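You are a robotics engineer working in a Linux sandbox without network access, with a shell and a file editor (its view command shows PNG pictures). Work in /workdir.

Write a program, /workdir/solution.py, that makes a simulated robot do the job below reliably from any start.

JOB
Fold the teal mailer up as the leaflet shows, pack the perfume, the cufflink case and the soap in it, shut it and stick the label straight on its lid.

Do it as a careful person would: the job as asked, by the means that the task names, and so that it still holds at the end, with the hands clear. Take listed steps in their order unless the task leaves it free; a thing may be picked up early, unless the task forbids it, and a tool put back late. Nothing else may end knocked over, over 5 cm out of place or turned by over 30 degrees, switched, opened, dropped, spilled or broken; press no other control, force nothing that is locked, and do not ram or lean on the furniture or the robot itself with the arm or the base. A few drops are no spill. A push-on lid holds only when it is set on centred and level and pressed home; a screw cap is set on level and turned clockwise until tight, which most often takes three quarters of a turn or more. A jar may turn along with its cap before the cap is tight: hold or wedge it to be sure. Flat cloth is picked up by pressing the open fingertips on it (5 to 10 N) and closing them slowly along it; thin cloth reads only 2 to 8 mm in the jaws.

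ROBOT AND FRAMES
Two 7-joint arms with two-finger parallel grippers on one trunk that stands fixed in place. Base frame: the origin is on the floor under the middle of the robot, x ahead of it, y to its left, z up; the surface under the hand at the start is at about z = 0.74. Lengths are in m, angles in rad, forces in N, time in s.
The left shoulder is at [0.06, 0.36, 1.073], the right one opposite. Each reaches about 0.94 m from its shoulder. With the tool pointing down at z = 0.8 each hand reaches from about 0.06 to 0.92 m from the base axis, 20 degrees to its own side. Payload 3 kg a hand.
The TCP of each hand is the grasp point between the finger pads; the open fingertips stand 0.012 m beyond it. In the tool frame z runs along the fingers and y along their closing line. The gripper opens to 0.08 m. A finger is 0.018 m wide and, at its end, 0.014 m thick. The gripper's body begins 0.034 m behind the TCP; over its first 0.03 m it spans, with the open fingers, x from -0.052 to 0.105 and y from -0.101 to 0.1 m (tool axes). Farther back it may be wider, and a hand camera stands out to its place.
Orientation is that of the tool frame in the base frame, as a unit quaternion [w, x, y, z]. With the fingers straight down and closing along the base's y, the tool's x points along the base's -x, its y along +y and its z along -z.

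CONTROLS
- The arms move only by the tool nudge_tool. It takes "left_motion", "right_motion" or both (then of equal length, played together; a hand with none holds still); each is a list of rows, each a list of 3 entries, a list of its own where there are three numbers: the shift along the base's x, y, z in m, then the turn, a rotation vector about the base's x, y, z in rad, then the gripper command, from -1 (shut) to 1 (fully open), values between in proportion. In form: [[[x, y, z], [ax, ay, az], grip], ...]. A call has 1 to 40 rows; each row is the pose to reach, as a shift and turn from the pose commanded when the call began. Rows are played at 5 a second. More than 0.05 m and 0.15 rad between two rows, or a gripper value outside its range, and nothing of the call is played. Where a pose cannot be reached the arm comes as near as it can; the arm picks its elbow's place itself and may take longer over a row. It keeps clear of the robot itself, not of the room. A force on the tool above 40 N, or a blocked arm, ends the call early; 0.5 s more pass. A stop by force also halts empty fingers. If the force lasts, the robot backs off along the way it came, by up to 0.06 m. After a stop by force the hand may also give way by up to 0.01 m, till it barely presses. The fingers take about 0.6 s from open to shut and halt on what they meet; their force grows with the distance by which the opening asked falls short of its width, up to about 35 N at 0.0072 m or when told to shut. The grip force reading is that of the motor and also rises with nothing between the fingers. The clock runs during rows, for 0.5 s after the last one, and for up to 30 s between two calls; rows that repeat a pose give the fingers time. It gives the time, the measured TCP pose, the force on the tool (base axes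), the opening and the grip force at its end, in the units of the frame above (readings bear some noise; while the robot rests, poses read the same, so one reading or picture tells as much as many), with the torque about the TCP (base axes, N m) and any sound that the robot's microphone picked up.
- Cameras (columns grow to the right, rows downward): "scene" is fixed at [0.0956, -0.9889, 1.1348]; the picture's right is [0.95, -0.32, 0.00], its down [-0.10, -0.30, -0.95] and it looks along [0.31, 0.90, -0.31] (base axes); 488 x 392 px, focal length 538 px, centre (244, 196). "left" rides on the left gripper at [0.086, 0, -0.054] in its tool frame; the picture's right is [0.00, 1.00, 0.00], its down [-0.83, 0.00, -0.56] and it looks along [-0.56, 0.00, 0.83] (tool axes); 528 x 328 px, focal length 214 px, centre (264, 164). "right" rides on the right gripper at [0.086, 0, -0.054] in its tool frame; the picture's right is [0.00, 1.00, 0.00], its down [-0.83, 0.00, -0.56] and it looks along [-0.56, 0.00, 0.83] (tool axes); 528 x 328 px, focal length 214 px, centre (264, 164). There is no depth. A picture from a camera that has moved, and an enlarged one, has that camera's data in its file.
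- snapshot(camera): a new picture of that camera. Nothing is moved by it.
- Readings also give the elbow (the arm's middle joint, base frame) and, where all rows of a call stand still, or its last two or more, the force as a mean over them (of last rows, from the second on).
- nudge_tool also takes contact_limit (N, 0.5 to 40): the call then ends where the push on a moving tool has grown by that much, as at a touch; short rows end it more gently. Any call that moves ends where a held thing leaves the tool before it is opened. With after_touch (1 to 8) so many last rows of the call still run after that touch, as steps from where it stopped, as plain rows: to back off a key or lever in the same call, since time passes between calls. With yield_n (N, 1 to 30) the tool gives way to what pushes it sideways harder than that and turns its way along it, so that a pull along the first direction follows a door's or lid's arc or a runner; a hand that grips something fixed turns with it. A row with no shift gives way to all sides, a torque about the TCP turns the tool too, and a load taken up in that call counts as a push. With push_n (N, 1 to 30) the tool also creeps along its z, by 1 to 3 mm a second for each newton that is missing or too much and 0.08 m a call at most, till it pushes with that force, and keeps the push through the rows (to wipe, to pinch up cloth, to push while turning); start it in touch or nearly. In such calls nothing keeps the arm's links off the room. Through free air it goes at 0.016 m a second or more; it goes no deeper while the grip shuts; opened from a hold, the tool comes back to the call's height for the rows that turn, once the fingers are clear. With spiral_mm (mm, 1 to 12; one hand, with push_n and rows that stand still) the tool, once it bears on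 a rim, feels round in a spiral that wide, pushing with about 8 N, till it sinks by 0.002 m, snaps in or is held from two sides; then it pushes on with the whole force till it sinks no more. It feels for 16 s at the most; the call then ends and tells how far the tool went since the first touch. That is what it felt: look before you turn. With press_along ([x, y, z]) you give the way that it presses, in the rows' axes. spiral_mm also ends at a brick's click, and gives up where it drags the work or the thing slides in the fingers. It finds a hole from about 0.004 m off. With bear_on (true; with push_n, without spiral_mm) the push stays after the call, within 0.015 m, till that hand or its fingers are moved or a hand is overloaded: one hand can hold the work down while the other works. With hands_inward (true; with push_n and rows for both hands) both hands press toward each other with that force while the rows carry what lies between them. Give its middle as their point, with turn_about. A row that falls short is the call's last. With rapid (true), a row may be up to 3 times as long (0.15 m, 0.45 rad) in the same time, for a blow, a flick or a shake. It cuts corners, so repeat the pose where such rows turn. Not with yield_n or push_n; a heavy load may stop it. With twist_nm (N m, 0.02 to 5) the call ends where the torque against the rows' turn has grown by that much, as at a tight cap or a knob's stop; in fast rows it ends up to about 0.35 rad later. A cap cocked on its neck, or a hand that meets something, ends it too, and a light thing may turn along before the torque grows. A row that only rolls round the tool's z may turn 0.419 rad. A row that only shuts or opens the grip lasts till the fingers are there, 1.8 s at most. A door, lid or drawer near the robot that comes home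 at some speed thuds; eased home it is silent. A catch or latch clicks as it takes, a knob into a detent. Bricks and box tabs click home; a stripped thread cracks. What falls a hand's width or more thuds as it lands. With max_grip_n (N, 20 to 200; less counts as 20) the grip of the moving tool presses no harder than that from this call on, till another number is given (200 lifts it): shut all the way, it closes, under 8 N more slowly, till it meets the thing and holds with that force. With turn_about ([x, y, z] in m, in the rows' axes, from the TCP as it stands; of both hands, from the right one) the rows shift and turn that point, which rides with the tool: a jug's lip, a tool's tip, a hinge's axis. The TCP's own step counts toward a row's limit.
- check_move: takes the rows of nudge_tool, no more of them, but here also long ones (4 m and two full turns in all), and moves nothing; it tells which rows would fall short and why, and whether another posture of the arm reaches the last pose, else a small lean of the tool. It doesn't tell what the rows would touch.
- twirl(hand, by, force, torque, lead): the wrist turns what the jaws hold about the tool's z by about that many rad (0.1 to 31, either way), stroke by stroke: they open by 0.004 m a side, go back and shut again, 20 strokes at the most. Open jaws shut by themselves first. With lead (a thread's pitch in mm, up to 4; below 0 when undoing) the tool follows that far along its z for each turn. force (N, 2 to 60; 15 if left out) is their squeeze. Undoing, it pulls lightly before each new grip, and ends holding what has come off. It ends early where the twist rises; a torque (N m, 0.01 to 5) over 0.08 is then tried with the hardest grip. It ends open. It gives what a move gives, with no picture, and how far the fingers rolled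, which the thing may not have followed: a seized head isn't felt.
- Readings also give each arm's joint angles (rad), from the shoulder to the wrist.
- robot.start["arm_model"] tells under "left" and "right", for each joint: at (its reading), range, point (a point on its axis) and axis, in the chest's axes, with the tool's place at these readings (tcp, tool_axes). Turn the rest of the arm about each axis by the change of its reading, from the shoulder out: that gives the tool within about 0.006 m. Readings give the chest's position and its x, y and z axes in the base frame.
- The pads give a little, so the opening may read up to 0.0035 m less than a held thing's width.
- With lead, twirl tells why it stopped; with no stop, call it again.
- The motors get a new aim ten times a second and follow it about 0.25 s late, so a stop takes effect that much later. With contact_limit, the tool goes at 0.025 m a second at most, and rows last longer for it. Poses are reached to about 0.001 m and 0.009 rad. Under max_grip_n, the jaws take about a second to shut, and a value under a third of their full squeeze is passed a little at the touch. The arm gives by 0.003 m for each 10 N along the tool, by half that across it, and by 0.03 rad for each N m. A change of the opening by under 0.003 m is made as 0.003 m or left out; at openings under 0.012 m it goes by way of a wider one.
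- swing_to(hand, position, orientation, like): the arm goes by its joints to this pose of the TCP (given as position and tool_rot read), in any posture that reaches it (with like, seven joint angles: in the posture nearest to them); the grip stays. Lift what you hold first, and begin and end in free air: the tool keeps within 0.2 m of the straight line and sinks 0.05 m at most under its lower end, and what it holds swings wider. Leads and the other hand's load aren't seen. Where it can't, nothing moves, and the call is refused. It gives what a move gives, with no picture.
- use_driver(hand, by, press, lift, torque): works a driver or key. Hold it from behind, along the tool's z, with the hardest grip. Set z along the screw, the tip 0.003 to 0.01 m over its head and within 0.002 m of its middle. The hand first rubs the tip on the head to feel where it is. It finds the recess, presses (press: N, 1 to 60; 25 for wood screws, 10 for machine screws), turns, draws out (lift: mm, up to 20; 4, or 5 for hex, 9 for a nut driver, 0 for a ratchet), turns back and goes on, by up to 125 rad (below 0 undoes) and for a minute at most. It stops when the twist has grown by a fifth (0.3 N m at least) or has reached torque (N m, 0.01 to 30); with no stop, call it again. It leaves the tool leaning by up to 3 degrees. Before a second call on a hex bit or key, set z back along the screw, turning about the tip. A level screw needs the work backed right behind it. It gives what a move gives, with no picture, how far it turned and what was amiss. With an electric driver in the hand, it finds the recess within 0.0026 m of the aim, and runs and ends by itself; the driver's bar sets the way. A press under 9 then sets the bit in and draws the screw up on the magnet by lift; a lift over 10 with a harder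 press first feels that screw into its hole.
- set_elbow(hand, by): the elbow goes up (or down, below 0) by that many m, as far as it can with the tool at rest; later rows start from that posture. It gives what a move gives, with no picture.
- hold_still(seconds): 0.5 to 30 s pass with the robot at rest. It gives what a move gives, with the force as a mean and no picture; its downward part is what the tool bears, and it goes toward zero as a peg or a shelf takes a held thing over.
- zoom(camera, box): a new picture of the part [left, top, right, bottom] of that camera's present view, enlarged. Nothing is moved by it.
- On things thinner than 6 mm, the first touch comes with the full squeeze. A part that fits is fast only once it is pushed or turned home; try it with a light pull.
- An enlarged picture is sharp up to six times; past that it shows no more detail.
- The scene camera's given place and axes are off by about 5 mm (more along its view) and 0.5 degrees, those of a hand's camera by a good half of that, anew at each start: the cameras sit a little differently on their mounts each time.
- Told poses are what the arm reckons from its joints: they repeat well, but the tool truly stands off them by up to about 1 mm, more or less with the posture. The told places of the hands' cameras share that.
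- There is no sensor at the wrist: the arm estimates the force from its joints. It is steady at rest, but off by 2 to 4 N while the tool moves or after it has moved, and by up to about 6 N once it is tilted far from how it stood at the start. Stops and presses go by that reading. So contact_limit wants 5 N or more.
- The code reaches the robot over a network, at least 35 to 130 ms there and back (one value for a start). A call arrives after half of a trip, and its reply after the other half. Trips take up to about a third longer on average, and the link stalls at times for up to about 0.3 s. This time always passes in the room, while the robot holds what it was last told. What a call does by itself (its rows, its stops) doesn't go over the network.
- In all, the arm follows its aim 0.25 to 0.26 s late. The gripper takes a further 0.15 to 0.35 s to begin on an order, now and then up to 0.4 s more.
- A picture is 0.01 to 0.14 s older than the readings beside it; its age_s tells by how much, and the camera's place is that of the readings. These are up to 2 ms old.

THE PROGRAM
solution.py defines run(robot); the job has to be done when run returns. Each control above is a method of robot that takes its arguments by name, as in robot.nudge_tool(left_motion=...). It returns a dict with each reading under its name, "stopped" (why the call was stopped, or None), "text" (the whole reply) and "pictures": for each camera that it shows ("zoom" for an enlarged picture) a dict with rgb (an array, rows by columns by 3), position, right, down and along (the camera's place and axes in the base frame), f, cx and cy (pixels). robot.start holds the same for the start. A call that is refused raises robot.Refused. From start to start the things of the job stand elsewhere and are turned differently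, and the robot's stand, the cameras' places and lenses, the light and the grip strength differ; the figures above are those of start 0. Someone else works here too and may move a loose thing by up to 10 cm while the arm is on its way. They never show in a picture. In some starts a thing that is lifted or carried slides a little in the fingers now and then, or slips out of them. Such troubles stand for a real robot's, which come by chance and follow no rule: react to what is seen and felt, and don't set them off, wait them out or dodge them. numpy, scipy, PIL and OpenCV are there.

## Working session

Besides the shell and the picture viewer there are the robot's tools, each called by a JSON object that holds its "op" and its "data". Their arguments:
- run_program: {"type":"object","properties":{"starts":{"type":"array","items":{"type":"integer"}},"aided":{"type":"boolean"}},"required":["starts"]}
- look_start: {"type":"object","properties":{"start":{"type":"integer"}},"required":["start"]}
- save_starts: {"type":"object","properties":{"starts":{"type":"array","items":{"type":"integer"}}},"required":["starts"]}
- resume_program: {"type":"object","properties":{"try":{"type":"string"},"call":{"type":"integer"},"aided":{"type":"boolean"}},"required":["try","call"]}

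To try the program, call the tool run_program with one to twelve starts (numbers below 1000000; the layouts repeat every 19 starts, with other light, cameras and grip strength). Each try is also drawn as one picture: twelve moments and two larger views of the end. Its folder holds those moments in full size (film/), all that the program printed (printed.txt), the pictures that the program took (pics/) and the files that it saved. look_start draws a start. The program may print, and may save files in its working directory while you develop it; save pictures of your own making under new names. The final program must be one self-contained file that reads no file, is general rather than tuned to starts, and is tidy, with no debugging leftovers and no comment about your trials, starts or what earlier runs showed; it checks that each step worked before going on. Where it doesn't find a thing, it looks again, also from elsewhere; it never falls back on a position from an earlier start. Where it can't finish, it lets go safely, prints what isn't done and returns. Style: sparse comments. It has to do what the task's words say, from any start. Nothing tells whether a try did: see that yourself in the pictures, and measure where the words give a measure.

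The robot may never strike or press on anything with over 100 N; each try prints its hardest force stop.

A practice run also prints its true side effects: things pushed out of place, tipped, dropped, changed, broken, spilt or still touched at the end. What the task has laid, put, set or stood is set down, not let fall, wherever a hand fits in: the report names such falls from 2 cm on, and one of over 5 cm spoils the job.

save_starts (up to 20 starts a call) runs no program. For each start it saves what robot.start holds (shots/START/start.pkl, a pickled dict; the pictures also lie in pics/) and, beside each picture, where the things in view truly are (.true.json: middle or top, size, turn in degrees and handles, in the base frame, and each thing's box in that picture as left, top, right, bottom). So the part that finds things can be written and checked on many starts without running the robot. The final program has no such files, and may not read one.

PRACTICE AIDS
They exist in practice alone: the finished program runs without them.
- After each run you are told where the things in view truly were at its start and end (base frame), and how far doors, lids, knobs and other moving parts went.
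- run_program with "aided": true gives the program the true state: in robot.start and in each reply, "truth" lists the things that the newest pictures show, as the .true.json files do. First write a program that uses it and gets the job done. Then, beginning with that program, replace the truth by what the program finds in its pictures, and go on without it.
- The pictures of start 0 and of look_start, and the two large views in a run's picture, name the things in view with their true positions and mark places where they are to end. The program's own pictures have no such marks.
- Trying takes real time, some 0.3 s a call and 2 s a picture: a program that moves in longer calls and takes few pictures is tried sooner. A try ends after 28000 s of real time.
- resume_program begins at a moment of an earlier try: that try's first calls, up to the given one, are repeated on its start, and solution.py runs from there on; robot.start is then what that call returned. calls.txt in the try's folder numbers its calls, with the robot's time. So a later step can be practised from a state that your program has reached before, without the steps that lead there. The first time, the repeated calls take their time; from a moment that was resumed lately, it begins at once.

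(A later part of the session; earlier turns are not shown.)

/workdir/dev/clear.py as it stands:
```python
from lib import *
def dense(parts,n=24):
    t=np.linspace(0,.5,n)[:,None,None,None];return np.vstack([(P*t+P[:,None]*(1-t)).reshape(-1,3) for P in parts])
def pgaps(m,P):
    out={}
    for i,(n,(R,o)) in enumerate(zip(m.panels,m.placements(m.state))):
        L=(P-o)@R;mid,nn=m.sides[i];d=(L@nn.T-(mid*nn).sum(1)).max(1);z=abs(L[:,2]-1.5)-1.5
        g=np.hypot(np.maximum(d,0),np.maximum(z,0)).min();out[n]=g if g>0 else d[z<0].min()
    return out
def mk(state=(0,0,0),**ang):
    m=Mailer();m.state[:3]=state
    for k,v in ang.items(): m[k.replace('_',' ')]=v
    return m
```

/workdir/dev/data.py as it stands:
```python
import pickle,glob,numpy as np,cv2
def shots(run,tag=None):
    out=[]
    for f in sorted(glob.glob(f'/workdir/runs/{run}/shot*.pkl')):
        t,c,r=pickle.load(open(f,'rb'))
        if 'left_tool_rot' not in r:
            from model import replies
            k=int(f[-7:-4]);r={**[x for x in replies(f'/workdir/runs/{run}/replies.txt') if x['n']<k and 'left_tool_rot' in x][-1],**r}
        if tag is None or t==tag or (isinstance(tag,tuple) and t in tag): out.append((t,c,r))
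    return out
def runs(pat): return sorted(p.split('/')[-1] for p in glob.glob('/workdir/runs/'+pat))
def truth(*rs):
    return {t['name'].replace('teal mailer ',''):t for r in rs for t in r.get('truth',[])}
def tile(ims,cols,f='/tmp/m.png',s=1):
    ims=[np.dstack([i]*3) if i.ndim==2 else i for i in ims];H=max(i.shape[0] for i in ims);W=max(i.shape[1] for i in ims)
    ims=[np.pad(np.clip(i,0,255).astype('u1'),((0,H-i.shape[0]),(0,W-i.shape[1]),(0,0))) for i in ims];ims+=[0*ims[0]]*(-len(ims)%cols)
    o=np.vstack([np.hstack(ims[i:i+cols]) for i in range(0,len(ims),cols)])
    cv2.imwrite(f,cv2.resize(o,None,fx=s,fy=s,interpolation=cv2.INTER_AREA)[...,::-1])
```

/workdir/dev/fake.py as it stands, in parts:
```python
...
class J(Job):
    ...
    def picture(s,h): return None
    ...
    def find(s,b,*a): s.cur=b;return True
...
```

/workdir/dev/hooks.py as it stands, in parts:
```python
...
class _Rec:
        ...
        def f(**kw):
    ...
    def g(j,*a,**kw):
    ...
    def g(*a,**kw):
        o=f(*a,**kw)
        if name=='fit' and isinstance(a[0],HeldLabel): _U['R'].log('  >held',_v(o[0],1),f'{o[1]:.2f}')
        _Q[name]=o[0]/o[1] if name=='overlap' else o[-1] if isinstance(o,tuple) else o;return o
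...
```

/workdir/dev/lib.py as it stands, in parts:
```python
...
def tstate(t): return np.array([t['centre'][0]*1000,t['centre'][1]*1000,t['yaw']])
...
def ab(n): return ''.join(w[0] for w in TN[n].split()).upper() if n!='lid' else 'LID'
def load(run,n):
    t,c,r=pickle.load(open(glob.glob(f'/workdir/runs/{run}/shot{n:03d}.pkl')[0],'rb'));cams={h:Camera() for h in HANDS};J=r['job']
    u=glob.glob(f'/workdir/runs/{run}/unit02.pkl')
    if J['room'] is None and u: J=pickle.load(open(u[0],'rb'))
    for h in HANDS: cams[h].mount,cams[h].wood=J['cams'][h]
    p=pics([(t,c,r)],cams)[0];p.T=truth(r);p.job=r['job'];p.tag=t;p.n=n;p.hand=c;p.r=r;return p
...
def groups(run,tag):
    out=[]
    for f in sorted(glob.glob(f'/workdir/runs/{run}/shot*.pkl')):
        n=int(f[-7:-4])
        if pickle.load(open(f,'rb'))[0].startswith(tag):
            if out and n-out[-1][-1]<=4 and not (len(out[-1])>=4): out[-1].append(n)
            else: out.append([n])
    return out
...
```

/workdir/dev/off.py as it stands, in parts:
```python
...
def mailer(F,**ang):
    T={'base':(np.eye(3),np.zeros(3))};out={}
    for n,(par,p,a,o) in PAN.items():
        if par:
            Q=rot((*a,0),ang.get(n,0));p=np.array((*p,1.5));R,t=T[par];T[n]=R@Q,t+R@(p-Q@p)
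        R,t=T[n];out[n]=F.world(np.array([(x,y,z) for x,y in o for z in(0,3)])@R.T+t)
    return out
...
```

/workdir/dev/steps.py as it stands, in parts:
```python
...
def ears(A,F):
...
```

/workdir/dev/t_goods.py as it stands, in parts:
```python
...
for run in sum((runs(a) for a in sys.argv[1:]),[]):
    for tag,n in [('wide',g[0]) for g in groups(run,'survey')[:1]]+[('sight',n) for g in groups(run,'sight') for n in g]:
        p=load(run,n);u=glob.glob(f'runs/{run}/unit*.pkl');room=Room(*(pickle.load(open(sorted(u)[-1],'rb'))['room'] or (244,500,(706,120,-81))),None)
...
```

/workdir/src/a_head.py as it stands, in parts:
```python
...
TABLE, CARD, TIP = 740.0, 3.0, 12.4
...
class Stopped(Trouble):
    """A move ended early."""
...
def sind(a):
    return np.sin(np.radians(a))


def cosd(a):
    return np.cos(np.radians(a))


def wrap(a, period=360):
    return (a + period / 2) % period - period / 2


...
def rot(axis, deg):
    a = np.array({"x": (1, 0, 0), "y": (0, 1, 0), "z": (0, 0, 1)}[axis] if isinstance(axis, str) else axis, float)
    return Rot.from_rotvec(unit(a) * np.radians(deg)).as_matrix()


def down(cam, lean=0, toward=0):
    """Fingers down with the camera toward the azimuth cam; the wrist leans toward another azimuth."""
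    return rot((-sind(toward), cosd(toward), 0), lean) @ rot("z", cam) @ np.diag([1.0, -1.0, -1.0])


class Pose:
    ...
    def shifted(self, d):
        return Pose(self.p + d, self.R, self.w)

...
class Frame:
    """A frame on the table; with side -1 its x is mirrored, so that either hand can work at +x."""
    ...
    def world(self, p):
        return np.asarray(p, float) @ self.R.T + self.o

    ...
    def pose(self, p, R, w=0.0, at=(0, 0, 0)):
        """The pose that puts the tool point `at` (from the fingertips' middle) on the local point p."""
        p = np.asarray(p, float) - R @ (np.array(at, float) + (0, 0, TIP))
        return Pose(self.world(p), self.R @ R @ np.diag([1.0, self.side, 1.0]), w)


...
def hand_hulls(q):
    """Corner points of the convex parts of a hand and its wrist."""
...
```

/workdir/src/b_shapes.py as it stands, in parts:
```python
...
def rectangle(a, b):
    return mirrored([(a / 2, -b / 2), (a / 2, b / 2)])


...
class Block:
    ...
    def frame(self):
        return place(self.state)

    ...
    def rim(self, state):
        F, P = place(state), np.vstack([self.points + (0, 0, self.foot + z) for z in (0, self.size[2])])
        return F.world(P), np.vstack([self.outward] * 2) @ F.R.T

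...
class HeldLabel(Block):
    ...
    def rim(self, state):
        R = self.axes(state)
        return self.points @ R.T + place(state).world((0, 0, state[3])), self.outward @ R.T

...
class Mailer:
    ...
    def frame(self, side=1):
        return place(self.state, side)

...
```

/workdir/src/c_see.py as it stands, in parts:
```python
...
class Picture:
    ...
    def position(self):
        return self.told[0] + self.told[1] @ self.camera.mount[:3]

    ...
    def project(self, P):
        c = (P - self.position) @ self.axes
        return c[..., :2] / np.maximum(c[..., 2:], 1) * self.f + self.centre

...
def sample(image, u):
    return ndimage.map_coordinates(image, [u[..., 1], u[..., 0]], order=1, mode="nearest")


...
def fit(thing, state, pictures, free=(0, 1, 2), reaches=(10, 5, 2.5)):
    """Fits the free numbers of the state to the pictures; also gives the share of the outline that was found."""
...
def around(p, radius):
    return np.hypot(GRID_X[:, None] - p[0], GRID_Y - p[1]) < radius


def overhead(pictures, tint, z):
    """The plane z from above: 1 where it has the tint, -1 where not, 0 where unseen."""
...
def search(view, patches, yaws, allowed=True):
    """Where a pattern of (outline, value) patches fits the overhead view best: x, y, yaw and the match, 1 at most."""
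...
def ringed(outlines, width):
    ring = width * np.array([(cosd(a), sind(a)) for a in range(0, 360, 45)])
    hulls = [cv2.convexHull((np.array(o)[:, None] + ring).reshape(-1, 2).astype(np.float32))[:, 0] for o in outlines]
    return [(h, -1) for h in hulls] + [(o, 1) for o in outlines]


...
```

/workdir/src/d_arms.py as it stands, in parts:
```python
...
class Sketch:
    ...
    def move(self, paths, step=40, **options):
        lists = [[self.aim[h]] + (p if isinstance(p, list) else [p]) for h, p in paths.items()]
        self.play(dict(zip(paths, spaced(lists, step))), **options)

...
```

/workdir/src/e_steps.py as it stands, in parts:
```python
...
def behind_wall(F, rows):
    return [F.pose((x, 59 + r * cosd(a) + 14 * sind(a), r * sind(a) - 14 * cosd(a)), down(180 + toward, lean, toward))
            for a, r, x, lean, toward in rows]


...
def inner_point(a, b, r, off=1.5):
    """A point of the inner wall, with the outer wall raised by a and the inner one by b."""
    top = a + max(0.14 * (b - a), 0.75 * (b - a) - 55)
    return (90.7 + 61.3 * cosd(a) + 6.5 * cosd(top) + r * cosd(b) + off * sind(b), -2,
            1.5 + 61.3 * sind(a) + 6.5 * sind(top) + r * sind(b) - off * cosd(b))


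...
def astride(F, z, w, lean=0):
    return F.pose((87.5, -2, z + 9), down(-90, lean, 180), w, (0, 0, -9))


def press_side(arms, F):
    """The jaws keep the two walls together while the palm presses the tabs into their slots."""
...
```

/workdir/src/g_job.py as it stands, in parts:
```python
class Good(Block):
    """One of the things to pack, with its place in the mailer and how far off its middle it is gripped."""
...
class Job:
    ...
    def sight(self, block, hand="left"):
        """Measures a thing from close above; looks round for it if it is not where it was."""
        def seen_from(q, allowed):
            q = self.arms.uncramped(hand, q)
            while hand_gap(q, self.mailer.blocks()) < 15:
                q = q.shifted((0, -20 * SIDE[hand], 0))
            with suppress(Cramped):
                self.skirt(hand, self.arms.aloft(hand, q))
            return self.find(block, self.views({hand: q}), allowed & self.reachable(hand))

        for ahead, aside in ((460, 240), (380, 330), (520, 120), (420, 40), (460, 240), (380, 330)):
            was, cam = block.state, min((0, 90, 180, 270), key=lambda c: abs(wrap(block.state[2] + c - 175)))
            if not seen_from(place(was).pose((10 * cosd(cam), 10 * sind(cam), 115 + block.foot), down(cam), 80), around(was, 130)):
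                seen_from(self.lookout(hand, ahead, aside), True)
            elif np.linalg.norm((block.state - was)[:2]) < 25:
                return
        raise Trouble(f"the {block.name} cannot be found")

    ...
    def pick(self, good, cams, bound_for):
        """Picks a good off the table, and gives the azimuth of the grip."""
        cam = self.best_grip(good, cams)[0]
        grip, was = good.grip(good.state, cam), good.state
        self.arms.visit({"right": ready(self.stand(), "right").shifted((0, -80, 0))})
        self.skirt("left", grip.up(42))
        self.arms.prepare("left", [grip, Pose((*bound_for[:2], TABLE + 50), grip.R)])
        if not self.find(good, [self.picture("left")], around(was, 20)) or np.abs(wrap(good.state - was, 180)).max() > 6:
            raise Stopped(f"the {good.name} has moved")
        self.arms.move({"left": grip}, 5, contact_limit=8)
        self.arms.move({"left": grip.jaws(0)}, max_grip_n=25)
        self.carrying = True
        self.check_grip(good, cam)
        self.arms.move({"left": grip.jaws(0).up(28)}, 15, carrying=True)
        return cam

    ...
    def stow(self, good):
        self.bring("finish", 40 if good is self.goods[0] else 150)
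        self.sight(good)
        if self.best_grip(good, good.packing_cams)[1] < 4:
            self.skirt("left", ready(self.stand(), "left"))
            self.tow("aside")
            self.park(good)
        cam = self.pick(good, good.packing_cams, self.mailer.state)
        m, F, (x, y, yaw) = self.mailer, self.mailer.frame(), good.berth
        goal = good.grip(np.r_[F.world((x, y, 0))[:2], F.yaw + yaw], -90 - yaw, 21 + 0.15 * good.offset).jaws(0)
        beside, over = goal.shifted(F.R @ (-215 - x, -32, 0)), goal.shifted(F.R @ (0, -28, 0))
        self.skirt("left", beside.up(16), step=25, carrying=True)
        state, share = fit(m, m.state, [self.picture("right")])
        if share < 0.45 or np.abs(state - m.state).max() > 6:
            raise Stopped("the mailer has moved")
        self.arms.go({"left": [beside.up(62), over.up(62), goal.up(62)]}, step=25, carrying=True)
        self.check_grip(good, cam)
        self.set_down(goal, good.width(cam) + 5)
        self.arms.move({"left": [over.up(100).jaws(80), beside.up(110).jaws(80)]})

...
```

```bash
cd /workdir && cat > /tmp/a.py <<'E'
from clear import *
F=Frame((0,0,TABLE),0)
def depth(a,r,lean,tw,wing):
    m=mk(back=a,right_wing=wing)
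    for x in range(90,50,-2):
        P=dense(hand_hulls(behind_wall(F,[(a,r,x,lean,tw)])[0])[:1],10);g=pgaps(m,P)
        if min(g.values())<0.5: break
    return x+2,ab(min(g,key=g.get))
for a,rs,lean in ((27,(125,140),78),(35,(115,130),81),(45,(100,108,120),82),(60,(90,100),80),(75,(82,90),75),(90,(78,),70),(105,(67,),63)):
    for r in rs:
        q=behind_wall(F,[(a,r,80,lean,0)])[0]
        print(a,r,lean,'tab',round(np.vstack(hand_hulls(q))[:,2].min()-TABLE),[(tw,*depth(a,r,lean,tw,24)) for tw in ((0,10,20,30) if a<80 else (28,40))])
E
./py /tmp/a.py; cat fkq fk; cat src/f_plan.py | head -80
```

```text
27 125 78 tab 5 [(0, 84, 'RLW'), (10, 80, 'RLW'), (20, 74, 'RLW'), (30, 66, 'RLW')]
27 140 78 tab 12 [(0, 86, 'RLW'), (10, 80, 'RLW'), (20, 74, 'RLW'), (30, 66, 'RLW')]
35 115 81 tab 12 [(0, 78, 'RLW'), (10, 76, 'RLW'), (20, 72, 'RLW'), (30, 62, 'RLW')]
35 130 81 tab 21 [(0, 84, 'RLW'), (10, 76, 'RLW'), (20, 72, 'RLW'), (30, 62, 'RLW')]
45 100 82 tab 17 [(0, 78, 'RLW'), (10, 74, 'RLW'), (20, 66, 'RLW'), (30, 58, 'RLW')]
45 108 82 tab 23 [(0, 78, 'RLW'), (10, 76, 'RLW'), (20, 70, 'RLW'), (30, 60, 'RLW')]
45 120 82 tab 32 [(0, 82, 'RLW'), (10, 76, 'RLW'), (20, 70, 'RLW'), (30, 60, 'RLW')]
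60 90 80 tab 30 [(0, 78, 'RLW'), (10, 74, 'RLW'), (20, 66, 'RLW'), (30, 58, 'RLW')]
60 100 80 tab 38 [(0, 78, 'RLW'), (10, 76, 'RLW'), (20, 72, 'RLW'), (30, 62, 'RLW')]
75 82 75 tab 40 [(0, 80, 'RLW'), (10, 74, 'RLW'), (20, 70, 'RLW'), (30, 62, 'RLW')]
75 90 75 tab 48 [(0, 84, 'RLW'), (10, 76, 'RLW'), (20, 70, 'RLW'), (30, 62, 'RLW')]
90 78 70 tab 49 [(28, 64, 'RLW'), (40, 54, 'RLW')]
105 67 63 tab 48 [(28, 64, 'RLW'), (40, 54, 'RLW')]
#!/bin/bash
/workdir/fk "$@" | sed 's/set_down+[23] l right [a-z]* -0;\?//g;s/pinch_wall+3 l left wing -1;//;s/visit+4 l left wing 6;//;s/curl_sider knob.lobe 2[0-9];//;s/shove+1[01] . [a-z ]*\(ear\|wing\|lid\) -\?[0-9];//g' | tr -s ' ' | cut -c1-400
#!/bin/bash
cd /workdir; export OMP_NUM_THREADS=1 OPENBLAS_NUM_THREADS=1; echo "$@" | tr ' ' '\n' | xargs -P2 -I{} sh -c './py dev/fake.py {} > /tmp/fk{} 2>&1'; for i in "$@"; do cat /tmp/fk$i | cut -c1-900; done


def crowding(gap, wanted):
    return np.maximum(wanted - gap, 0) ** 2


def filled(hulls):
    """Points all over convex bodies."""
    t = np.linspace(0, 0.5, 4)[:, None, None, None]
    return np.vstack([(P * t + P[:, None] * (1 - t)).reshape(-1, 3) for P in hulls])


def hand_gap(q, blocks):
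    return min((b.gap(filled(hand_hulls(q))).min() for b in blocks), default=np.inf)


def underside(P):
    """Thins points to the lowest one over each patch of table."""
    P = P[np.argsort(P[:, 2])]
    return P[np.unique(np.round(P[:, :2] / 14) @ (1000, 1), return_index=True)[1]]


def swept(steps):
    """The room that the hands need for (step, side) pairs, about a mailer at the origin that faces the robot."""
    sketch = Sketch({h: ready(place((0, 0, -90)), h) for h in HANDS})
    for step, side in steps:
        step(sketch, place((0, 0, -90), side))
    poses = sketch.poses[:1]
    for q in sketch.poses:
        if (q.gap(poses[-1]) > (10, 0.08)).any():
            poses.append(q)
    return underside(np.vstack([underside(filled(hand_hulls(q))) for q in poses]))


class Room:
    """The table's edges and what stands on it."""

    def __init__(self, front, left, foot, label):
        self.front, self.left, self.leaflet, self.label = front, left, place(foot), label

    def gap(self, P, blocks=()):
        """From points to the nearest of the robot's stand, the leaflet, the label's feeder and the given blocks."""
        gaps = [box_gap(P, (0, 0, TABLE - 50), (145, 500, 52)),
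                box_gap(self.leaflet.local(P) @ rot("x", -30), (0, 100, 150), (225, 100, 165)),
                box_gap(self.label.frame().local(P), (0, 29, 0), (60, 71, 70))]
        return np.min(gaps + [b.gap(P) for b in blocks], 0)

    def inside(self, P):
        """How far points lie from the table's edges and the leaflet's foot."""
        return np.min([P[..., 0] - self.front, self.left - P[..., 1],
                       box_gap(self.leaflet.local(P), (0, 200, 0), (225, 200, 100))], 0)


class Stage:
    """Where the mailer may lie for some steps: clear of everything, and where the arms have room in their joints."""

    def __init__(self, room, steps, body, nearest, farthest, ideal):
        self.room, self.nearest, self.farthest, self.ideal = room, nearest, farthest, ideal
        self.cloud = underside(np.vstack([swept(steps), body]))

    def cost(self, spots, turn=0):
        x, gap = spots[:, 0], self.room.gap(self.cloud @ rot("z", turn).T + np.pad(spots, ((0, 0), (0, 1)))[:, None]).min(1)
        return (crowding(gap, 25) + crowding(x - self.nearest, 25) + crowding(self.farthest - x, 25)
                + (((spots - self.ideal) / (14, 20)) ** 2).sum(1))

    def choose(self, near):
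        """The best spot, with a liking for staying near the last one."""
        best = np.array((450.0, 20.0))
        for step, n in ((25, 8), (5, 4)):
            spots = best + step * np.mgrid[-n:n + 1, -n:n + 1].reshape(2, -1).T
            best = spots[(self.cost(spots) + 0.1 * np.linalg.norm(spots - near[:2], axis=1)).argmin()]
        self.spot = np.r_[best, -90]
        if self.suits(near, 20):
            self.spot = np.r_[near[:2], -90]
        return self.spot

    def suits(self, state, leeway=90, straight=6):
        turn = wrap(state[2] + 90)
        return self.cost(state[None, :2], turn)[0] - self.cost(self.spot[None, :2])[0] + straight * turn ** 2 < leeway
```

```bash
cd /workdir && cat > /tmp/a.py <<'E'
from clear import *
F=Frame((0,0,TABLE),0)
def test(lean,z,rs,roll,tw=0):
    out=[]
    A=np.arange(-48,81,8.)
    R=np.interp(A,(-48,-24,0,20,40,60,80),rs)
    Q=[F.pose((88+r*cosd(a),2+60-r*sind(a),z),down(tw,lean,tw)@rot('z',roll),0,(-8,13.6,0)) for a,r in zip(A,R)]
    Ps=[dense(hand_hulls(q),8) for q in Q]
    for bw,wing in ((90,0),(84,22),(78,22),(84,35)):
        m=mk(back=bw,right_wing=wing);g=[pgaps(m,P)['right wing'] for P in Ps];out.append(f'{min(g):.0f}@{A[np.argmin(g)]:.0f}')
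    print(lean,z,rs,roll,tw,'tab',round(min(P[:,2].min() for P in Ps)-TABLE),out)
r43=[43]*7;r48=[48,48,48,48,47,45,43]
test(43,34,r43,0);test(43,34,r48,0);test(47,38,r43,0);test(47,38,r48,0);test(49,41,r48,0)
for roll in (-20,20): test(43,34,r43,roll);test(47,38,r48,roll)
for tw in (-20,20): test(47,38,r48,0,tw)
E
./py /tmp/a.py; sed -n 35,58p src/a_head.py
```

```text
43 34 [43, 43, 43, 43, 43, 43, 43] 0 0 tab 12 ['-3@48', '-6@64', '3@48', '-12@80']
43 34 [48, 48, 48, 48, 47, 45, 43] 0 0 tab 12 ['0@48', '-3@64', '6@48', '-12@80']
47 38 [43, 43, 43, 43, 43, 43, 43] 0 0 tab 8 ['0@48', '-5@64', '5@48', '-12@80']
47 38 [48, 48, 48, 48, 47, 45, 43] 0 0 tab 8 ['2@48', '-2@64', '8@48', '-12@80']
49 41 [48, 48, 48, 48, 47, 45, 43] 0 0 tab 7 ['3@48', '-2@64', '8@56', '-11@80']
43 34 [43, 43, 43, 43, 43, 43, 43] -20 0 tab 16 ['-3@80', '-0@80', '-3@80', '-1@48']
47 38 [48, 48, 48, 48, 47, 45, 43] -20 0 tab 12 ['-2@80', '1@80', '-0@80', '3@56']
43 34 [43, 43, 43, 43, 43, 43, 43] 20 0 tab 10 ['-9@80', '-8@80', '-1@80', '-7@80']
47 38 [48, 48, 48, 48, 47, 45, 43] 20 0 tab 6 ['-8@80', '-6@80', '-1@80', '-5@80']
47 38 [48, 48, 48, 48, 47, 45, 43] 0 -20 tab 8 ['11@56', '7@64', '17@64', '-2@80']
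47 38 [48, 48, 48, 48, 47, 45, 43] 0 20 tab 8 ['-17@80', '-16@80', '0@80', '-20@80']
def cosd(a):
    return np.cos(np.radians(a))


def wrap(a, period=360):
    return (a + period / 2) % period - period / 2


def unit(v):
    return v / (np.linalg.norm(v, axis=-1, keepdims=True) + 1e-12)


def rot(axis, deg):
    a = np.array({"x": (1, 0, 0), "y": (0, 1, 0), "z": (0, 0, 1)}[axis] if isinstance(axis, str) else axis, float)
    return Rot.from_rotvec(unit(a) * np.radians(deg)).as_matrix()


def down(cam, lean=0, toward=0):
    """Fingers down with the camera toward the azimuth cam; the wrist leans toward another azimuth."""
    return rot((-sind(toward), cosd(toward), 0), lean) @ rot("z", cam) @ np.diag([1.0, -1.0, -1.0])


class Pose:
    """TCP, tool axes and jaw opening."""
```

```bash
cd /workdir && ./ed <<'E'
@@ e_
        swing = [F.pose((88 + 43 * cosd(a), 2 + end * (60 - 43 * sind(a)), 34), down(0, 43), 0, (-8, 13.6 * end, 0))
                 for a in (-48, -24, 0, 20, 40, 60, 80)]
=>
        swing = [F.pose((88 + 46 * cosd(a), 2 + end * (60 - 46 * sind(a)), 37), down(-15, 46, -15), 0, (-8, 13.6 * end, 0))
                 for a in (-48, -24, 0, 20, 40, 58, 74)]
@@ e_
        (150, 190, 35, -100, 5), (150, 180, 10, 180, 42), (126, 175, 7, 180, 42), (112, 205, 10, 180, 48),
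        (98, 170, 14, 180, 54), (90, 205, 17, 180, 58), (84, 180, 21, 180, 61))]
    swing = behind_wall(F, ((21, 120, 83, 67, 0), (30, 115, 83, 74, 0)) + BACK_SWING[:5])
    swing = [q.shifted(F.R @ (-max(i, 9 * raised), 0, 0)) for i, q in enumerate(swing)]
=>
        (150, 190, 35, -100, 5), (150, 180, 10, 180, 42), (126, 175, 7, 180, 42), (114, 205, 10, 180, 48),
        (103, 172, 13, 180, 53), (102, 182, 32, 180, 66), (101, 192, 52, 180, 78))]
    swing = behind_wall(F, ((27, 122, 92, 77, 8), (27, 150, 84, 79, 14), (33, 120, 76, 80, 18), (45, 104, 72, 80, 20),
                            (60, 95, 71, 78, 22), (75, 86, 70, 75, 24), (90, 78, 69, 70, 30), (105, 67, 68, 63, 40)))
@@ e_
    arms.move({work: wedge[2:]}, 10)
    arms.move({work: swing}, 15)
    arms.move({work: swing[-2:1:-1] + behind_wall(F, [(35, 110, 160, 60, 0)])}, 25)
=>
    arms.move({work: wedge[2:]}, 10)
    arms.move({work: swing[:3]}, 10)
    arms.move({work: swing[3:]}, 15)
    arms.move({work: swing[-2:2:-1] + behind_wall(F, [(35, 110, 160, 60, 0)])}, 25)
@@ e_
# Wall angle, distance from its crease, x, lean and the lean's azimuth.
BACK_SWING = ((45, 108, 83, 78, 0), (60, 100, 83, 78, 3), (75, 90, 82, 75, 14), (90, 78, 80, 70, 28), (105, 67, 76, 63, 40),
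              (120, 56, 70, 50, 45), (132, 52, 64, 40, 45), (143, 50, 62, 35, 45), (151, 50, 60, 31, 45), (158, 50, 58, 28, 45))


=>
@@ e_
def behind_wall(F, rows):
=>
def behind_wall(F, rows):
    """Poses from the wall's angle, the distance from its crease, x, the hand's lean and that lean's azimuth."""
@@ e_
    swing = behind_wall(F, ((35, 110, 170, 66, 0), (33, 110, 95, 74, 0)) + BACK_SWING)
=>
    swing = behind_wall(F, ((35, 110, 170, 66, 0), (33, 110, 95, 74, 0), (45, 108, 83, 78, 0), (60, 100, 83, 78, 3),
                            (75, 90, 82, 75, 14), (90, 78, 80, 70, 28), (105, 67, 76, 63, 40), (120, 56, 70, 50, 45),
                            (132, 52, 64, 40, 45), (143, 50, 62, 35, 45), (151, 50, 60, 31, 45), (158, 50, 58, 28, 45)))
@@ e_
    for b, r, lean in ((150, 13, 50), (172, 16, 37), (190, 20, 26), (210, 25, 14), (228, 30, 5), (243, 35, 0), (255, 40, 0),
                       (262, 42, 0)):
        w = (92.6 - inner_point(90, b, r)[0]) / cosd(lean)
        roll.append(F.pose(inner_point(90, b, r), down(-90, lean), w, (0, w / 2, 0)))
=>
    # The hand pushes the mailer along a little: an outer wall that leans out jams the inner one on the ears.
    for b, r, lean, push in ((150, 13, 50, 0), (172, 16, 37, 0), (190, 20, 26, 0), (210, 25, 14, 1), (228, 30, 5, 4),
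                             (243, 35, 0, 7), (255, 40, 0, 8), (262, 42, 0, 8)):
        w, pushed = (92.6 - inner_point(90, b, r)[0]) / cosd(lean), Frame(F.world((-push, 0, 0)), F.yaw, F.side)
        roll.append(pushed.pose(inner_point(90, b, r), down(-90, lean), w, (0, w / 2, 0)))
@@ e_
    arms.move({work: roll[:2]}, 8)
=>
    arms.move({work: roll[:4]}, 8)
@@ e_
    arms.move({work: roll[2:] + [astride(F, 22, 13)]}, 6)
    press_side(arms, F)
=>
    arms.move({work: roll[4:] + [astride(pushed, 22, 13)]}, 6)
    press_side(arms, pushed)
@@ c_
            else:
                value = {"teal": (G + B) / 2 - R, "pink": 3.7 * (R - G) + 1.5 * (B - G), "yellow": 0.9 * (R + G) - 1.8 * B}[name] / near
=>
            elif name == "yellow":
                value = (0.9 * (R + G) - 1.8 * B) / near
                value /= cv2.blur(ndimage.maximum_filter(np.maximum(0.8 * cv2.blur(value, (7, 7)), 1), 61), (15, 15))
            else:
                value = {"teal": (G + B) / 2 - R, "pink": 3.7 * (R - G) + 1.5 * (B - G)}[name] / near
@@ g_
        if not self.find(good, [self.picture("left")], around(was, 20)) or np.abs(wrap(good.state - was, 180)).max() > 6:
            raise Stopped(f"the {good.name} has moved")
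=>
        self.confirm(good, "left")
@@ g_
        grip, was = good.grip(good.state, cam), good.state
=>
        grip = good.grip(good.state, cam)
@@ g_
        state, share = fit(m, m.state, [self.picture("right")])
        if share < 0.45 or np.abs(state - m.state).max() > 6:
            raise Stopped("the mailer has moved")
=>
        self.confirm(self.mailer, "right")
@@ g_
        m, F, (x, y, yaw) = self.mailer, self.mailer.frame(), good.berth
=>
        F, (x, y, yaw) = self.mailer.frame(), good.berth
@@ g_
    def skirt(self, hand, goal, **options):
=>
    def confirm(self, thing, hand):
        state, share = fit(thing, thing.state, [self.picture(hand)])
        if share < 0.4 or np.abs(state - thing.state).max() > 6:
            raise Stopped("it is not where it was")

    def skirt(self, hand, goal, **options):
E
grep -n BACK_SWING src/* dev/fake.py
cat > /tmp/a.py <<'E'
from clear import *
F=Frame((0,0,TABLE),0)
for end in (1,-1):
  sw=[F.pose((88 + 46 * cosd(a), 2 + end * (60 - 46 * sind(a)), 37), down(-15, 46, -15), 0, (-8, 13.6 * end, 0)) for a in (-48, -24, 0, 20, 40, 58, 74)]
  for bw,wing in ((90,0),(78,22),(85,22),(70,22)):
    m=mk(back=bw,right_wing=wing,front=90,right_back_ear=35*(end<0))
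    print(end,bw,wing,[' '.join(f'{ab(n)}={v:.0f}' for n,v in pgaps(m,dense(hand_hulls(q),8)).items() if v<9) for q in [sw[0].shifted((28,0,65)),sw[0].shifted((13,0,30))]+sw])
E
./py /tmp/a.py
sed -i "s/for g in groups(run,'sight') for n in g/for t in ('sight','seen_from','pick') for g in groups(run,t)[:8] for n in g/" dev/t_goods.py; time ./py dev/t_goods.py '07[46]*' '067*'
```

```text
1 90 0 ['', '', '', '', 'RBE=-2', 'RBE=-8', 'RBE=-12', 'RFE=8 RBE=8 RIW=7', 'RFE=2 RIW=6']
1 78 22 ['', '', '', 'RBE=7', 'RBE=-8', 'RBE=-6', 'RBE=6', 'RFE=8 RIW=7', 'RFE=2 RIW=6']
1 85 22 ['', '', '', '', 'RBE=-9', 'RBE=-7', 'RBE=2', 'RFE=8 RIW=7 RLW=6', 'RFE=2 RIW=6 RLW=6']
1 70 22 ['', '', 'RBE=8', 'RBE=3', 'RBE=-6', 'RBE=-5', '', 'RFE=8 RIW=7', 'RFE=2 RIW=6']
-1 90 0 ['', '', '', '', 'RFE=-9', 'RFE=-14', 'RFE=-15', 'RFE=-7 RIW=6', 'RFE=-7 RIW=6']
-1 78 22 ['', '', '', '', 'RFE=-9', 'RFE=-14', 'RFE=-15', 'RFE=-7 RIW=6', 'RFE=-7 RIW=6']
-1 85 22 ['', '', '', '', 'RFE=-9', 'RFE=-14', 'RFE=-15', 'RFE=-7 RIW=6', 'RFE=-7 RIW=6']
-1 70 22 ['', '', '', '', 'RFE=-9', 'RFE=-14', 'RFE=-15', 'RFE=-7 RIW=6', 'RFE=-7 RIW=6']
('cufflink case', 'false') 273 [(0.55, 0.91, '74_start3', 42), (0.53, 0.8, '74_start3', 2), (0.52, 0.8, '74_start3', 34)]
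('cufflink case', 'near') 88 max err [ 7.71  5.42 89.58] mean [1.09 0.85 1.42] match [0.52 0.53 0.53] share [0.45 0.5  0.52] ('074_start18', 341)
('cufflink case', 'wide') 27 max err [ 4.57 13.04 88.28] mean [1.06 1.73 4.23] match [0.62 0.63 0.67] share [0.52 0.66 0.68] ('074_start18', 316)
('perfume', 'false') 273 [(0.28, 0.63, '74_start2', 355), (0.27, 0.62, '76_start8', 370), (0.27, 0.57, '67_start30', 2)]
('perfume', 'near') 87 max err [14.3   5.76  1.17] mean [1.08 0.79 0.42] match [0.65 0.66 0.71] share [0.67 0.69 0.7 ] ('076_start3', 55)
('perfume', 'wide') 23 max err [4.62 4.06 1.66] mean [1.54 1.13 0.47] match [0.73 0.77 0.8 ] share [0.98 1.   1.  ] ('076_start3', 2)
('soap', 'false') 271 [(0.36, 0.58, '67_start0', 31), (0.37, 0.56, '67_start0', 22), (0.36, 0.52, '76_start0', 28)]
('soap', 'near') 80 max err [ 9.15 11.05 89.55] mean [1.   1.02 2.68] match [0.59 0.61 0.62] share [0.41 0.43 0.45] ('074_start13', 308)
('soap', 'wide') 22 max err [2.13 2.14 1.35] mean [1.09 0.95 0.41] match [0.73 0.74 0.77] share [0.98 1.   1.  ] ('074_start16', 2)
real	1m47.521s
user	1m42.744s
sys	0m2.846s
```

```bash
cd /workdir && cat > /tmp/a.py <<'E'
from lib import *
G=lambda:[Good("perfume", "pink", (80, 30, 22), (-36, 2, 90)),Good("cufflink case", "black", (50, 40, 20), (23, 19, 0), 10),Good("soap", "yellow", (52, 36, 18), (23, -23, 0))]
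res={}
for run in runs('07[46]*')+runs('067*'):
    for tag in ('sight','seen_from','pick'):
      for n in [n for g in groups(run,tag)[:8] for n in g]:
        p=load(run,n)
        for b in G():
            if b.name not in p.T: continue
            t=tstate(p.T[b.name])
            if not(sample(p.clear,p.project(b.rim(t)[0])).min()>.9 and np.linalg.norm(p.position[:2]-t[:2])<130 and p.T[b.name]['centre'][2]<.7525): continue
            if tag=='pick':
                s,sh=fit(b,t+(1.5,-1.5,1),[p]);m=0
                for d in ((12,0,0),(0,-14,0),(25,20,0),(0,0,25),(0,45,10)):
                    s2,sh2=fit(b,t+d,[p])
                    if sh2>=.4 and np.abs(s2-t-d).max()<6: print('  missed move',run,n,b.name,d,round(sh2,2))
            else:
                st,m=search(overhead([p],b.tint,.6*b.size[2]),ringed([rectangle(*b.size[:2])],12),range(-180,0,6),around(t,60))
                s,sh=max((fit(b,st+(0,0,k),[p]) for k in(0,45,90,-45)),key=lambda f:f[1])
            e=np.abs(wrap(s-t,180));res.setdefault((b.name,tag=='pick'),[]).append(sh)
            if e.max()>3.5 or sh<.6: print(run,n,tag,b.name,e,round(m,2),round(sh,2))
for k,v in res.items(): print(k,len(v),np.round(np.percentile(v,(0,10,50))*100))
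E
./py /tmp/a.py & ./fkq 0 2 4 7 9 12 13 18; wait
```

```text
  missed move 074_start13 14 cufflink case (0, -14, 0) 0.41
  missed move 074_start13 41 soap (0, -14, 0) 0.45
  missed move 074_start13 49 soap (12, 0, 0) 0.48
  missed move 074_start13 268 perfume (25, 20, 0) 0.48
  missed move 074_start13 308 soap (12, 0, 0) 0.52
  missed move 074_start16 43 cufflink case (12, 0, 0) 0.41
  missed move 074_start16 318 cufflink case (0, -14, 0) 0.45
  missed move 074_start16 338 soap (12, 0, 0) 0.52
074_start18 328 sight cufflink case [0.8 0.4 0.3] 0.63 0.57
074_start18 341 sight cufflink case [7.7 2.4 4.2] 0.58 0.45
  missed move 074_start18 268 cufflink case (0, -14, 0) 0.45
074_start2 357 sight cufflink case [1.5 2.9 0.9] 0.52 0.52
074_start2 359 sight cufflink case [ 4.6  5.4 88.3] 0.8 0.82
074_start2 363 sight cufflink case [1.2 2.5 0.8] 0.53 0.5
  missed move 074_start3 36 perfume (0, -14, 0) 0.43
074_start3 36 pick perfume [4.2 4.7 0.4] 0 0.52
  missed move 074_start4 14 soap (12, 0, 0) 0.45
076_start0 25 seen_from cufflink case [0.4 0.3 4.2] 0.78 0.77
  missed move 076_start1 46 soap (0, -14, 0) 0.41
  missed move 076_start1 306 cufflink case (0, -14, 0) 0.41
  missed move 076_start1 350 soap (12, 0, 0) 0.52
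  missed move 076_start1 366 soap (12, 0, 0) 0.52
  missed move 076_start1 366 soap (0, -14, 0) 0.43
  missed move 076_start10 373 soap (0, -14, 0) 0.41
076_start15 273 seen_from cufflink case [0.9 4.3 0.8] 0.72 0.59
  missed move 076_start15 317 soap (0, -14, 0) 0.41
  missed move 076_start7 15 cufflink case (12, 0, 0) 0.57
  missed move 076_start7 15 cufflink case (0, -14, 0) 0.43
  missed move 076_start7 45 soap (0, -14, 0) 0.45
  missed move 076_start8 15 soap (12, 0, 0) 0.52
  missed move 076_start8 15 soap (0, -14, 0) 0.43
  missed move 076_start8 348 cufflink case (0, -14, 0) 0.41
  missed move 076_start8 373 soap (12, 0, 0) 0.52
  missed move 076_start8 373 soap (0, -14, 0) 0.41
067_start14 42 sight cufflink case [2.3 3.6 0.2] 0.72 0.55
067_start6 40 sight cufflink case [ 3.3  5.4 89.6] 0.66 0.65
('cufflink case', False) 65 [45. 61. 77.]
('soap', False) 52 [70. 77. 97.]
('perfume', False) 60 [67. 72. 86.]
('cufflink case', True) 24 [68. 68. 82.]
('soap', True) 28 [66. 70. 91.]
('perfume', True) 27 [52. 77. 89.]
== 0 t=922 calls=327 swings=21 lift:305,-30(70) front:460,-5(1) back:375,-35(50) left:445,-35(32) right:500,-15(5) finish:445,-10(16) aside:495,-110(1)
 cuff>441,338 perf>541,378 soap>621,438 390,-169,-30 333,-85,-68 305,-30,-90 460,-5,-90 375,-35,-90 445,-35,-90 500,-15,-90 445,-10,-90
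 visit+4 l j3 -4; fold_front l6/lobe 12; 
== 2 t=867 calls=308 swings=17 lift:415,-20(2) front:415,-20(16) back:415,-20(16) left:510,-5(1) right:510,-5(2) finish:510,-5(1) aside:500,-110(1)
 perf>421,348 soap>541,368 cuff>641,388 490,-195,30 458,-154,-8 430,-91,-45 417,-57,-75 415,-20,-90 510,-5,-90
 feel_edge lobe/l6 12; lift_back lobe/l6 9; 
== 4 t=847 calls=310 swings=16 lift:430,5(1) front:450,25(5) back:455,50(7) left:510,45(6) right:455,115(44) finish:510,60(102) aside:500,-70(9)
 soap>561,410 cuff>681,410 perf>421,410 437,28,-60 418,17,-90 450,25,-90 455,50,-90 510,45,-90 455,115,-90
 shove+10 r room 7; 
== 7 t=876 calls=327 swings=13 lift:395,65(14) front:460,65(11) back:460,145(54) left:525,40(4) right:550,120(30) finish:530,85(23) aside:565,-45(40)
 cuff>629,490 perf>489,430 soap>409,490 397,78,-105 395,65,-90 460,82,-82 520,77,-90 460,145,-90 525,40,-90 550,120,-90 530,85,-90
 skirt+7 l own 22; shove+6 r room -3; shove+10 r room -12; shove+11 r room 3; 
Traceback (most recent call last):
 File "/workdir/dev/fake.py", line 66, in <module>
 R=Fake();j=J(R);R.job=j;j.l=L[k];R.lastw=''
 ~^^^
KeyError: 9
== 12 t=809 calls=293 swings=13 lift:440,5(2) front:545,0(29) back:480,0(1) left:510,0(1) right:505,20(1) finish:505,20(1) aside:500,-110(1)
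 cuff>575,366 perf>715,406 440,5,-90 545,0,-90 480,0,-90 510,0,-90 505,20,-90
 fold_ears+6 r j6 -9; 
== 13 t=825 calls=305 swings=13 lift:365,0(17) front:430,25(10) back:425,65(21) left:495,60(12) right:445,130(59) finish:500,85(111) aside:495,-55(15)
 perf>421,438 cuff>561,418 soap>621,498 365,0,-90 418,25,-90 425,65,-90 495,60,-90 445,130,-90
 skirt+7 l j4 3; pick+8 l j4 8; shove+10 r room 5; shove+11 r room 6; 
== 18 t=834 calls=293 swings=19 lift:330,-35(44) front:460,-5(1) back:400,-35(28) left:465,-10(16) right:465,-10(18) finish:465,-10(6) aside:495,-110(1)
 perf>421,368 cuff>681,348 330,-35,-90 460,-5,-90 400,-35,-90 465,-10,-90
 visit+4 l j3 7; fold_front l6/lobe 21; 
```

```bash
cd /workdir && cat dev/fake.py && sed -n 1,60p src/d_arms.py
```

```text
"""kinematic stand-in: joint limits, clearances, durations"""
from lib import *
import sys,model,collections
from layouts import L
class Fake:
    class Refused(Exception): pass
    def __init__(s):
        s.start=pickle.load(open('/workdir/shots/12/start.pkl','rb'));s.ch={h:Chain(s.start,h) for h in HANDS};s.q={h:s.ch[h].at for h in HANDS}
        s.p={h:s.ch[h].forward(s.q[h])[0].jaws(80) for h in HANDS};s.t=0;s.n=0;s.bad=collections.OrderedDict();s.start={**s.start,**s.reply()};s.held=0
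        import core0;s.old={h:core0.Chain(s.start,h) for h in HANDS}
    def reply(s):
        r={'text':'heard: click','stopped':None}
        for h in HANDS:
            x,y,z,w=Rot.from_matrix(s.p[h].R).as_quat();r|={h+'_position':s.p[h].p/1000,h+'_tool_rot':[w,x,y,z],h+'_width':s.p[h].w/1000,h+'_wrist_force':[0,0,0],h+'_joint angles':s.q[h]}
        return r
    def flag(s,where,what,v,lim):
        if v<lim: s.bad[where,what]=min(v,s.bad.get((where,what),1e9))
    def nudge_tool(s,**kw):
        fr=sys._getframe(1)
        while fr.f_code.co_name in('play','move','go','views','<listcomp>'): fr=fr.f_back
        where=f'{fr.f_code.co_name}+{fr.f_lineno-fr.f_code.co_firstlineno}'
        if where.startswith('look'): where='look@'+s.lastw
        else: s.lastw=where
        p0=dict(s.p);rows={h:kw[h+'_motion'] for h in HANDS if h+'_motion' in kw};s.n+=1;s.t+=.65;j=s.job
        for i in range(len(next(iter(rows.values())))):
            s.t+=.2
            for h,r in rows.items():
                q=Pose(p0[h].p+np.array(r[i][0])*1000,Rot.from_rotvec(r[i][1]).as_matrix()@p0[h].R,(r[i][2]+1)*40);assert (q.gap(s.p[h])<(50,.15)).all(),where
                s.p[h]=q;s.q[h]=s.ch[h].follow(s.q[h],q,3);m=s.ch[h].margin(s.q[h]);m[3]+=.1;s.flag(where,f'{h[0]} j{m.argmin()+1}',m.min()*100,8)
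                s.flag(where,f'{h[0]} stretch',s.q[h][3]*100,65);s.flag(where,f'{h[0]} own',(lambda a,b:np.linalg.norm(a[:,None]-b,axis=-1).min()-110)(*s.ch[h].balls(s.q[h])),22)
                if j.room:
                    P=filled(hand_hulls(q));s.flag(where,h[0]+' room',j.room.gap(P,[g for g in j.goods if not g.foot and g is not getattr(j,'cur',0)]).min(),10 if 'take_label' not in where else -12)
                    s.flag(where,h[0]+' table',np.vstack(hand_hulls(q)[:4])[:,2].min()-740,3)
                    if 'go' in(sys._getframe(3).f_code.co_name,) or where.startswith(('stow','pick','set_down','shove+')):
                        m=j.mailer;T=m.placements(j.true);P=P[P[:,2]>752]
                        for (n,pn),(R,t) in zip(m.panels.items(),T):
                            o=np.array(pn[3]);s.flag(where,h[0]+' '+n,box_gap((P-t)@R,(*(o.max(0)+o.min(0))/2,1.5),(*(o.max(0)-o.min(0))/2,1.5)).min(),.5 if 'set_down' in where or 'stow' in where else 7)
            if i%3==0:
                d=model.near(*[model.arm_world(s.old[h],s.q[h],s.p[h].w,Pose) for h in HANDS],45)
                if d: s.flag((where+f':{i}' if len(sys.argv)>2 else where.split('+')[0])+(j.pinching or ' ')[0],d[0][1]+'/'+d[0][2],d[0][0],27)
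        return s.reply()
    def swing_to(s,hand,like,**kw): s.q[hand]=np.array(like);s.t+=4;s.swings+=1;return s.reply()
    swings=0
import lib;lib.fit=lambda m,s,*a:(s,1)
class J(Job):
    def survey(s):
        l=s.l;s.mailer.state[:3]=l[0];s.true=s.mailer.state.copy()
        for b,v in zip(s.goods+[s.label],l[1:5]): b.state=np.array(v,float)
        s.arms.go({h:s.lookout(h) for h in HANDS});s.arms.go({h:s.lookout(h,480,240,0,0) for h in HANDS});s.room=Room(*l[5:],s.label);s.look();s.trail=[]
    def picture(s,h): return None
    def look(s,**e):
        for n,a in e.items(): s.mailer[n]=a
        if np.abs(s.true-s.mailer.state)[:3].max()>1: s.trail.append(','.join(f'{v:.0f}' for v in s.mailer.state[:3]))
        s.true=s.mailer.state.copy();s.views({h:ready(s.stand(),h) for h in HANDS if h!=s.pinching})
        for h in HANDS:
            if h!=s.pinching and s.mailer['front']>20: s.views({h:peek(s.stand(),h,s.mailer['lid']>60)});s.arms.visit({h:ready(s.stand(),h)})
    def find(s,b,*a): s.cur=b;return True
    def check_grip(s,*a): pass
    def stow(s,g): super().stow(g);g.done=1
    def packed(s,g): return hasattr(g,'done')
    def straighten(s,D): s.on=Block('','',(9,9,0));s.on.state=s.mailer.state
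    def stuck(s): return getattr(s,'on',None)
    def park(s,g): r=super().park(g);st=g.state;s.trail.append(f'{g.name[:4]}>{st[0]:.0f},{st[1]:.0f}');s.cur=0;return r
if __name__=='__main__':
  for k in map(int,sys.argv[1:2]):
    R=Fake();j=J(R);R.job=j;j.l=L[k];R.lastw=''
    try:
        for f in(j.fold_up,j.pack,j.shut,j.stick): f()
    except Trouble as e: print('TROUBLE',e)
    print(f'== {k} t={R.t:.0f} calls={R.n} swings={R.swings}',*[f'{n}:{s.spot[0]:.0f},{s.spot[1]:.0f}({s.cost(s.spot[None,:2])[0]:.0f})' for n,s in j.stages.items()]);print('  ',*j.trail)
    print('  ','; '.join(f'{w} {a} {v:.0f}' for (w,a),v in R.bad.items()),flush=True)


class Chain:
    """Kinematics of one arm."""

    def __init__(self, start, hand):
        self.hand, m = hand, start["arm_model"][hand]
        C, c = np.array(start["chest axes"]).T, np.array(start["chest position"])
        self.at, self.range = np.array(m["at"]), np.array(m["range"])
        self.point, self.axis = (np.array(m["point"]) @ C.T + c) * 1000, unit(np.array(m["axis"]) @ C.T)
        self.tcp, self.R = (C @ m["tcp"] + c) * 1000, C @ np.array(m["tool_axes"]).T

    def forward(self, q):
        """The tool's pose, its Jacobian and the joints' places."""
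        R, t, points, axes = np.eye(3), np.zeros(3), [], []
        for p, a, Q in zip(self.point, self.axis, Rot.from_rotvec(self.axis * (q - self.at)[:, None]).as_matrix()):
            points.append(R @ p + t)
            axes.append(R @ a)
            t, R = t + R @ (p - Q @ p), R @ Q
        pose = Pose(R @ self.tcp + t, R @ self.R)
        return pose, np.vstack([np.cross(axes, pose.p - points).T / 300, np.transpose(axes)]), points

    def follow(self, q, goal, steps=2):
        for _ in range(steps):
            pose, J, _ = self.forward(q)
            error = np.r_[(goal.p - pose.p) / 300, Rot.from_matrix(goal.R @ pose.R.T).as_rotvec()]
            q = q + J.T @ np.linalg.solve(J @ J.T + 1e-3 * np.eye(6), error)
        return q

    def easy(self, goal):
        """The joint angles for a pose with the elbow up and a little out, which keeps the forearms apart."""
        q = self.at
        for pose in route(self.hand, Pose(self.tcp, self.R), goal) + [goal] * 6:
            q = self.follow(q + (q[2] - ELBOW_OUT) * np.array((0.7, 0, -0.7, 0, 0, 0, 0)), pose)
        return q

    def margin(self, q):
        return np.minimum(q - self.range[:, 0], self.range[:, 1] - q)

    def balls(self, q):
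        """Middles of balls that stand for the wrist, forearm and elbow, and for the shoulder."""
        pose, J, points = self.forward(q)
        inward, back = SIDE[self.hand] * J[3:, 5], unit(points[3] - points[4])
        forearm = points[4] + np.array([(85, 0), (85, 60), (55, 130), (0, 220), (30, 390)]) @ (inward, back)
        elbow, shoulder = points[3] + np.outer((-55, 55), J[3:, 3]), points[0] + np.outer((-80, 0, 80), J[3:, 1])
        return np.vstack([forearm, elbow, pose.p - 230 * pose.R[:, 2]]), shoulder

    def trace(self, q, path):
        """The joint angles along a path, as the arm would pick them."""
        return np.array([q := self.follow(q, pose) for pose in spaced([[self.forward(q)[0]] + path])[0]])

    def postures(self, q):
        """Other joint angles that leave the tool where it is."""
        pose = self.forward(q)[0]
        for sign in (1, -1):
            x, way = q, None
            for _ in range(5):
                v = np.linalg.svd(self.forward(x)[1])[2][-1]
                way = v * (sign if way is None else np.sign(v @ way))
                x = self.follow(x + 0.35 * way, pose, 3)
```

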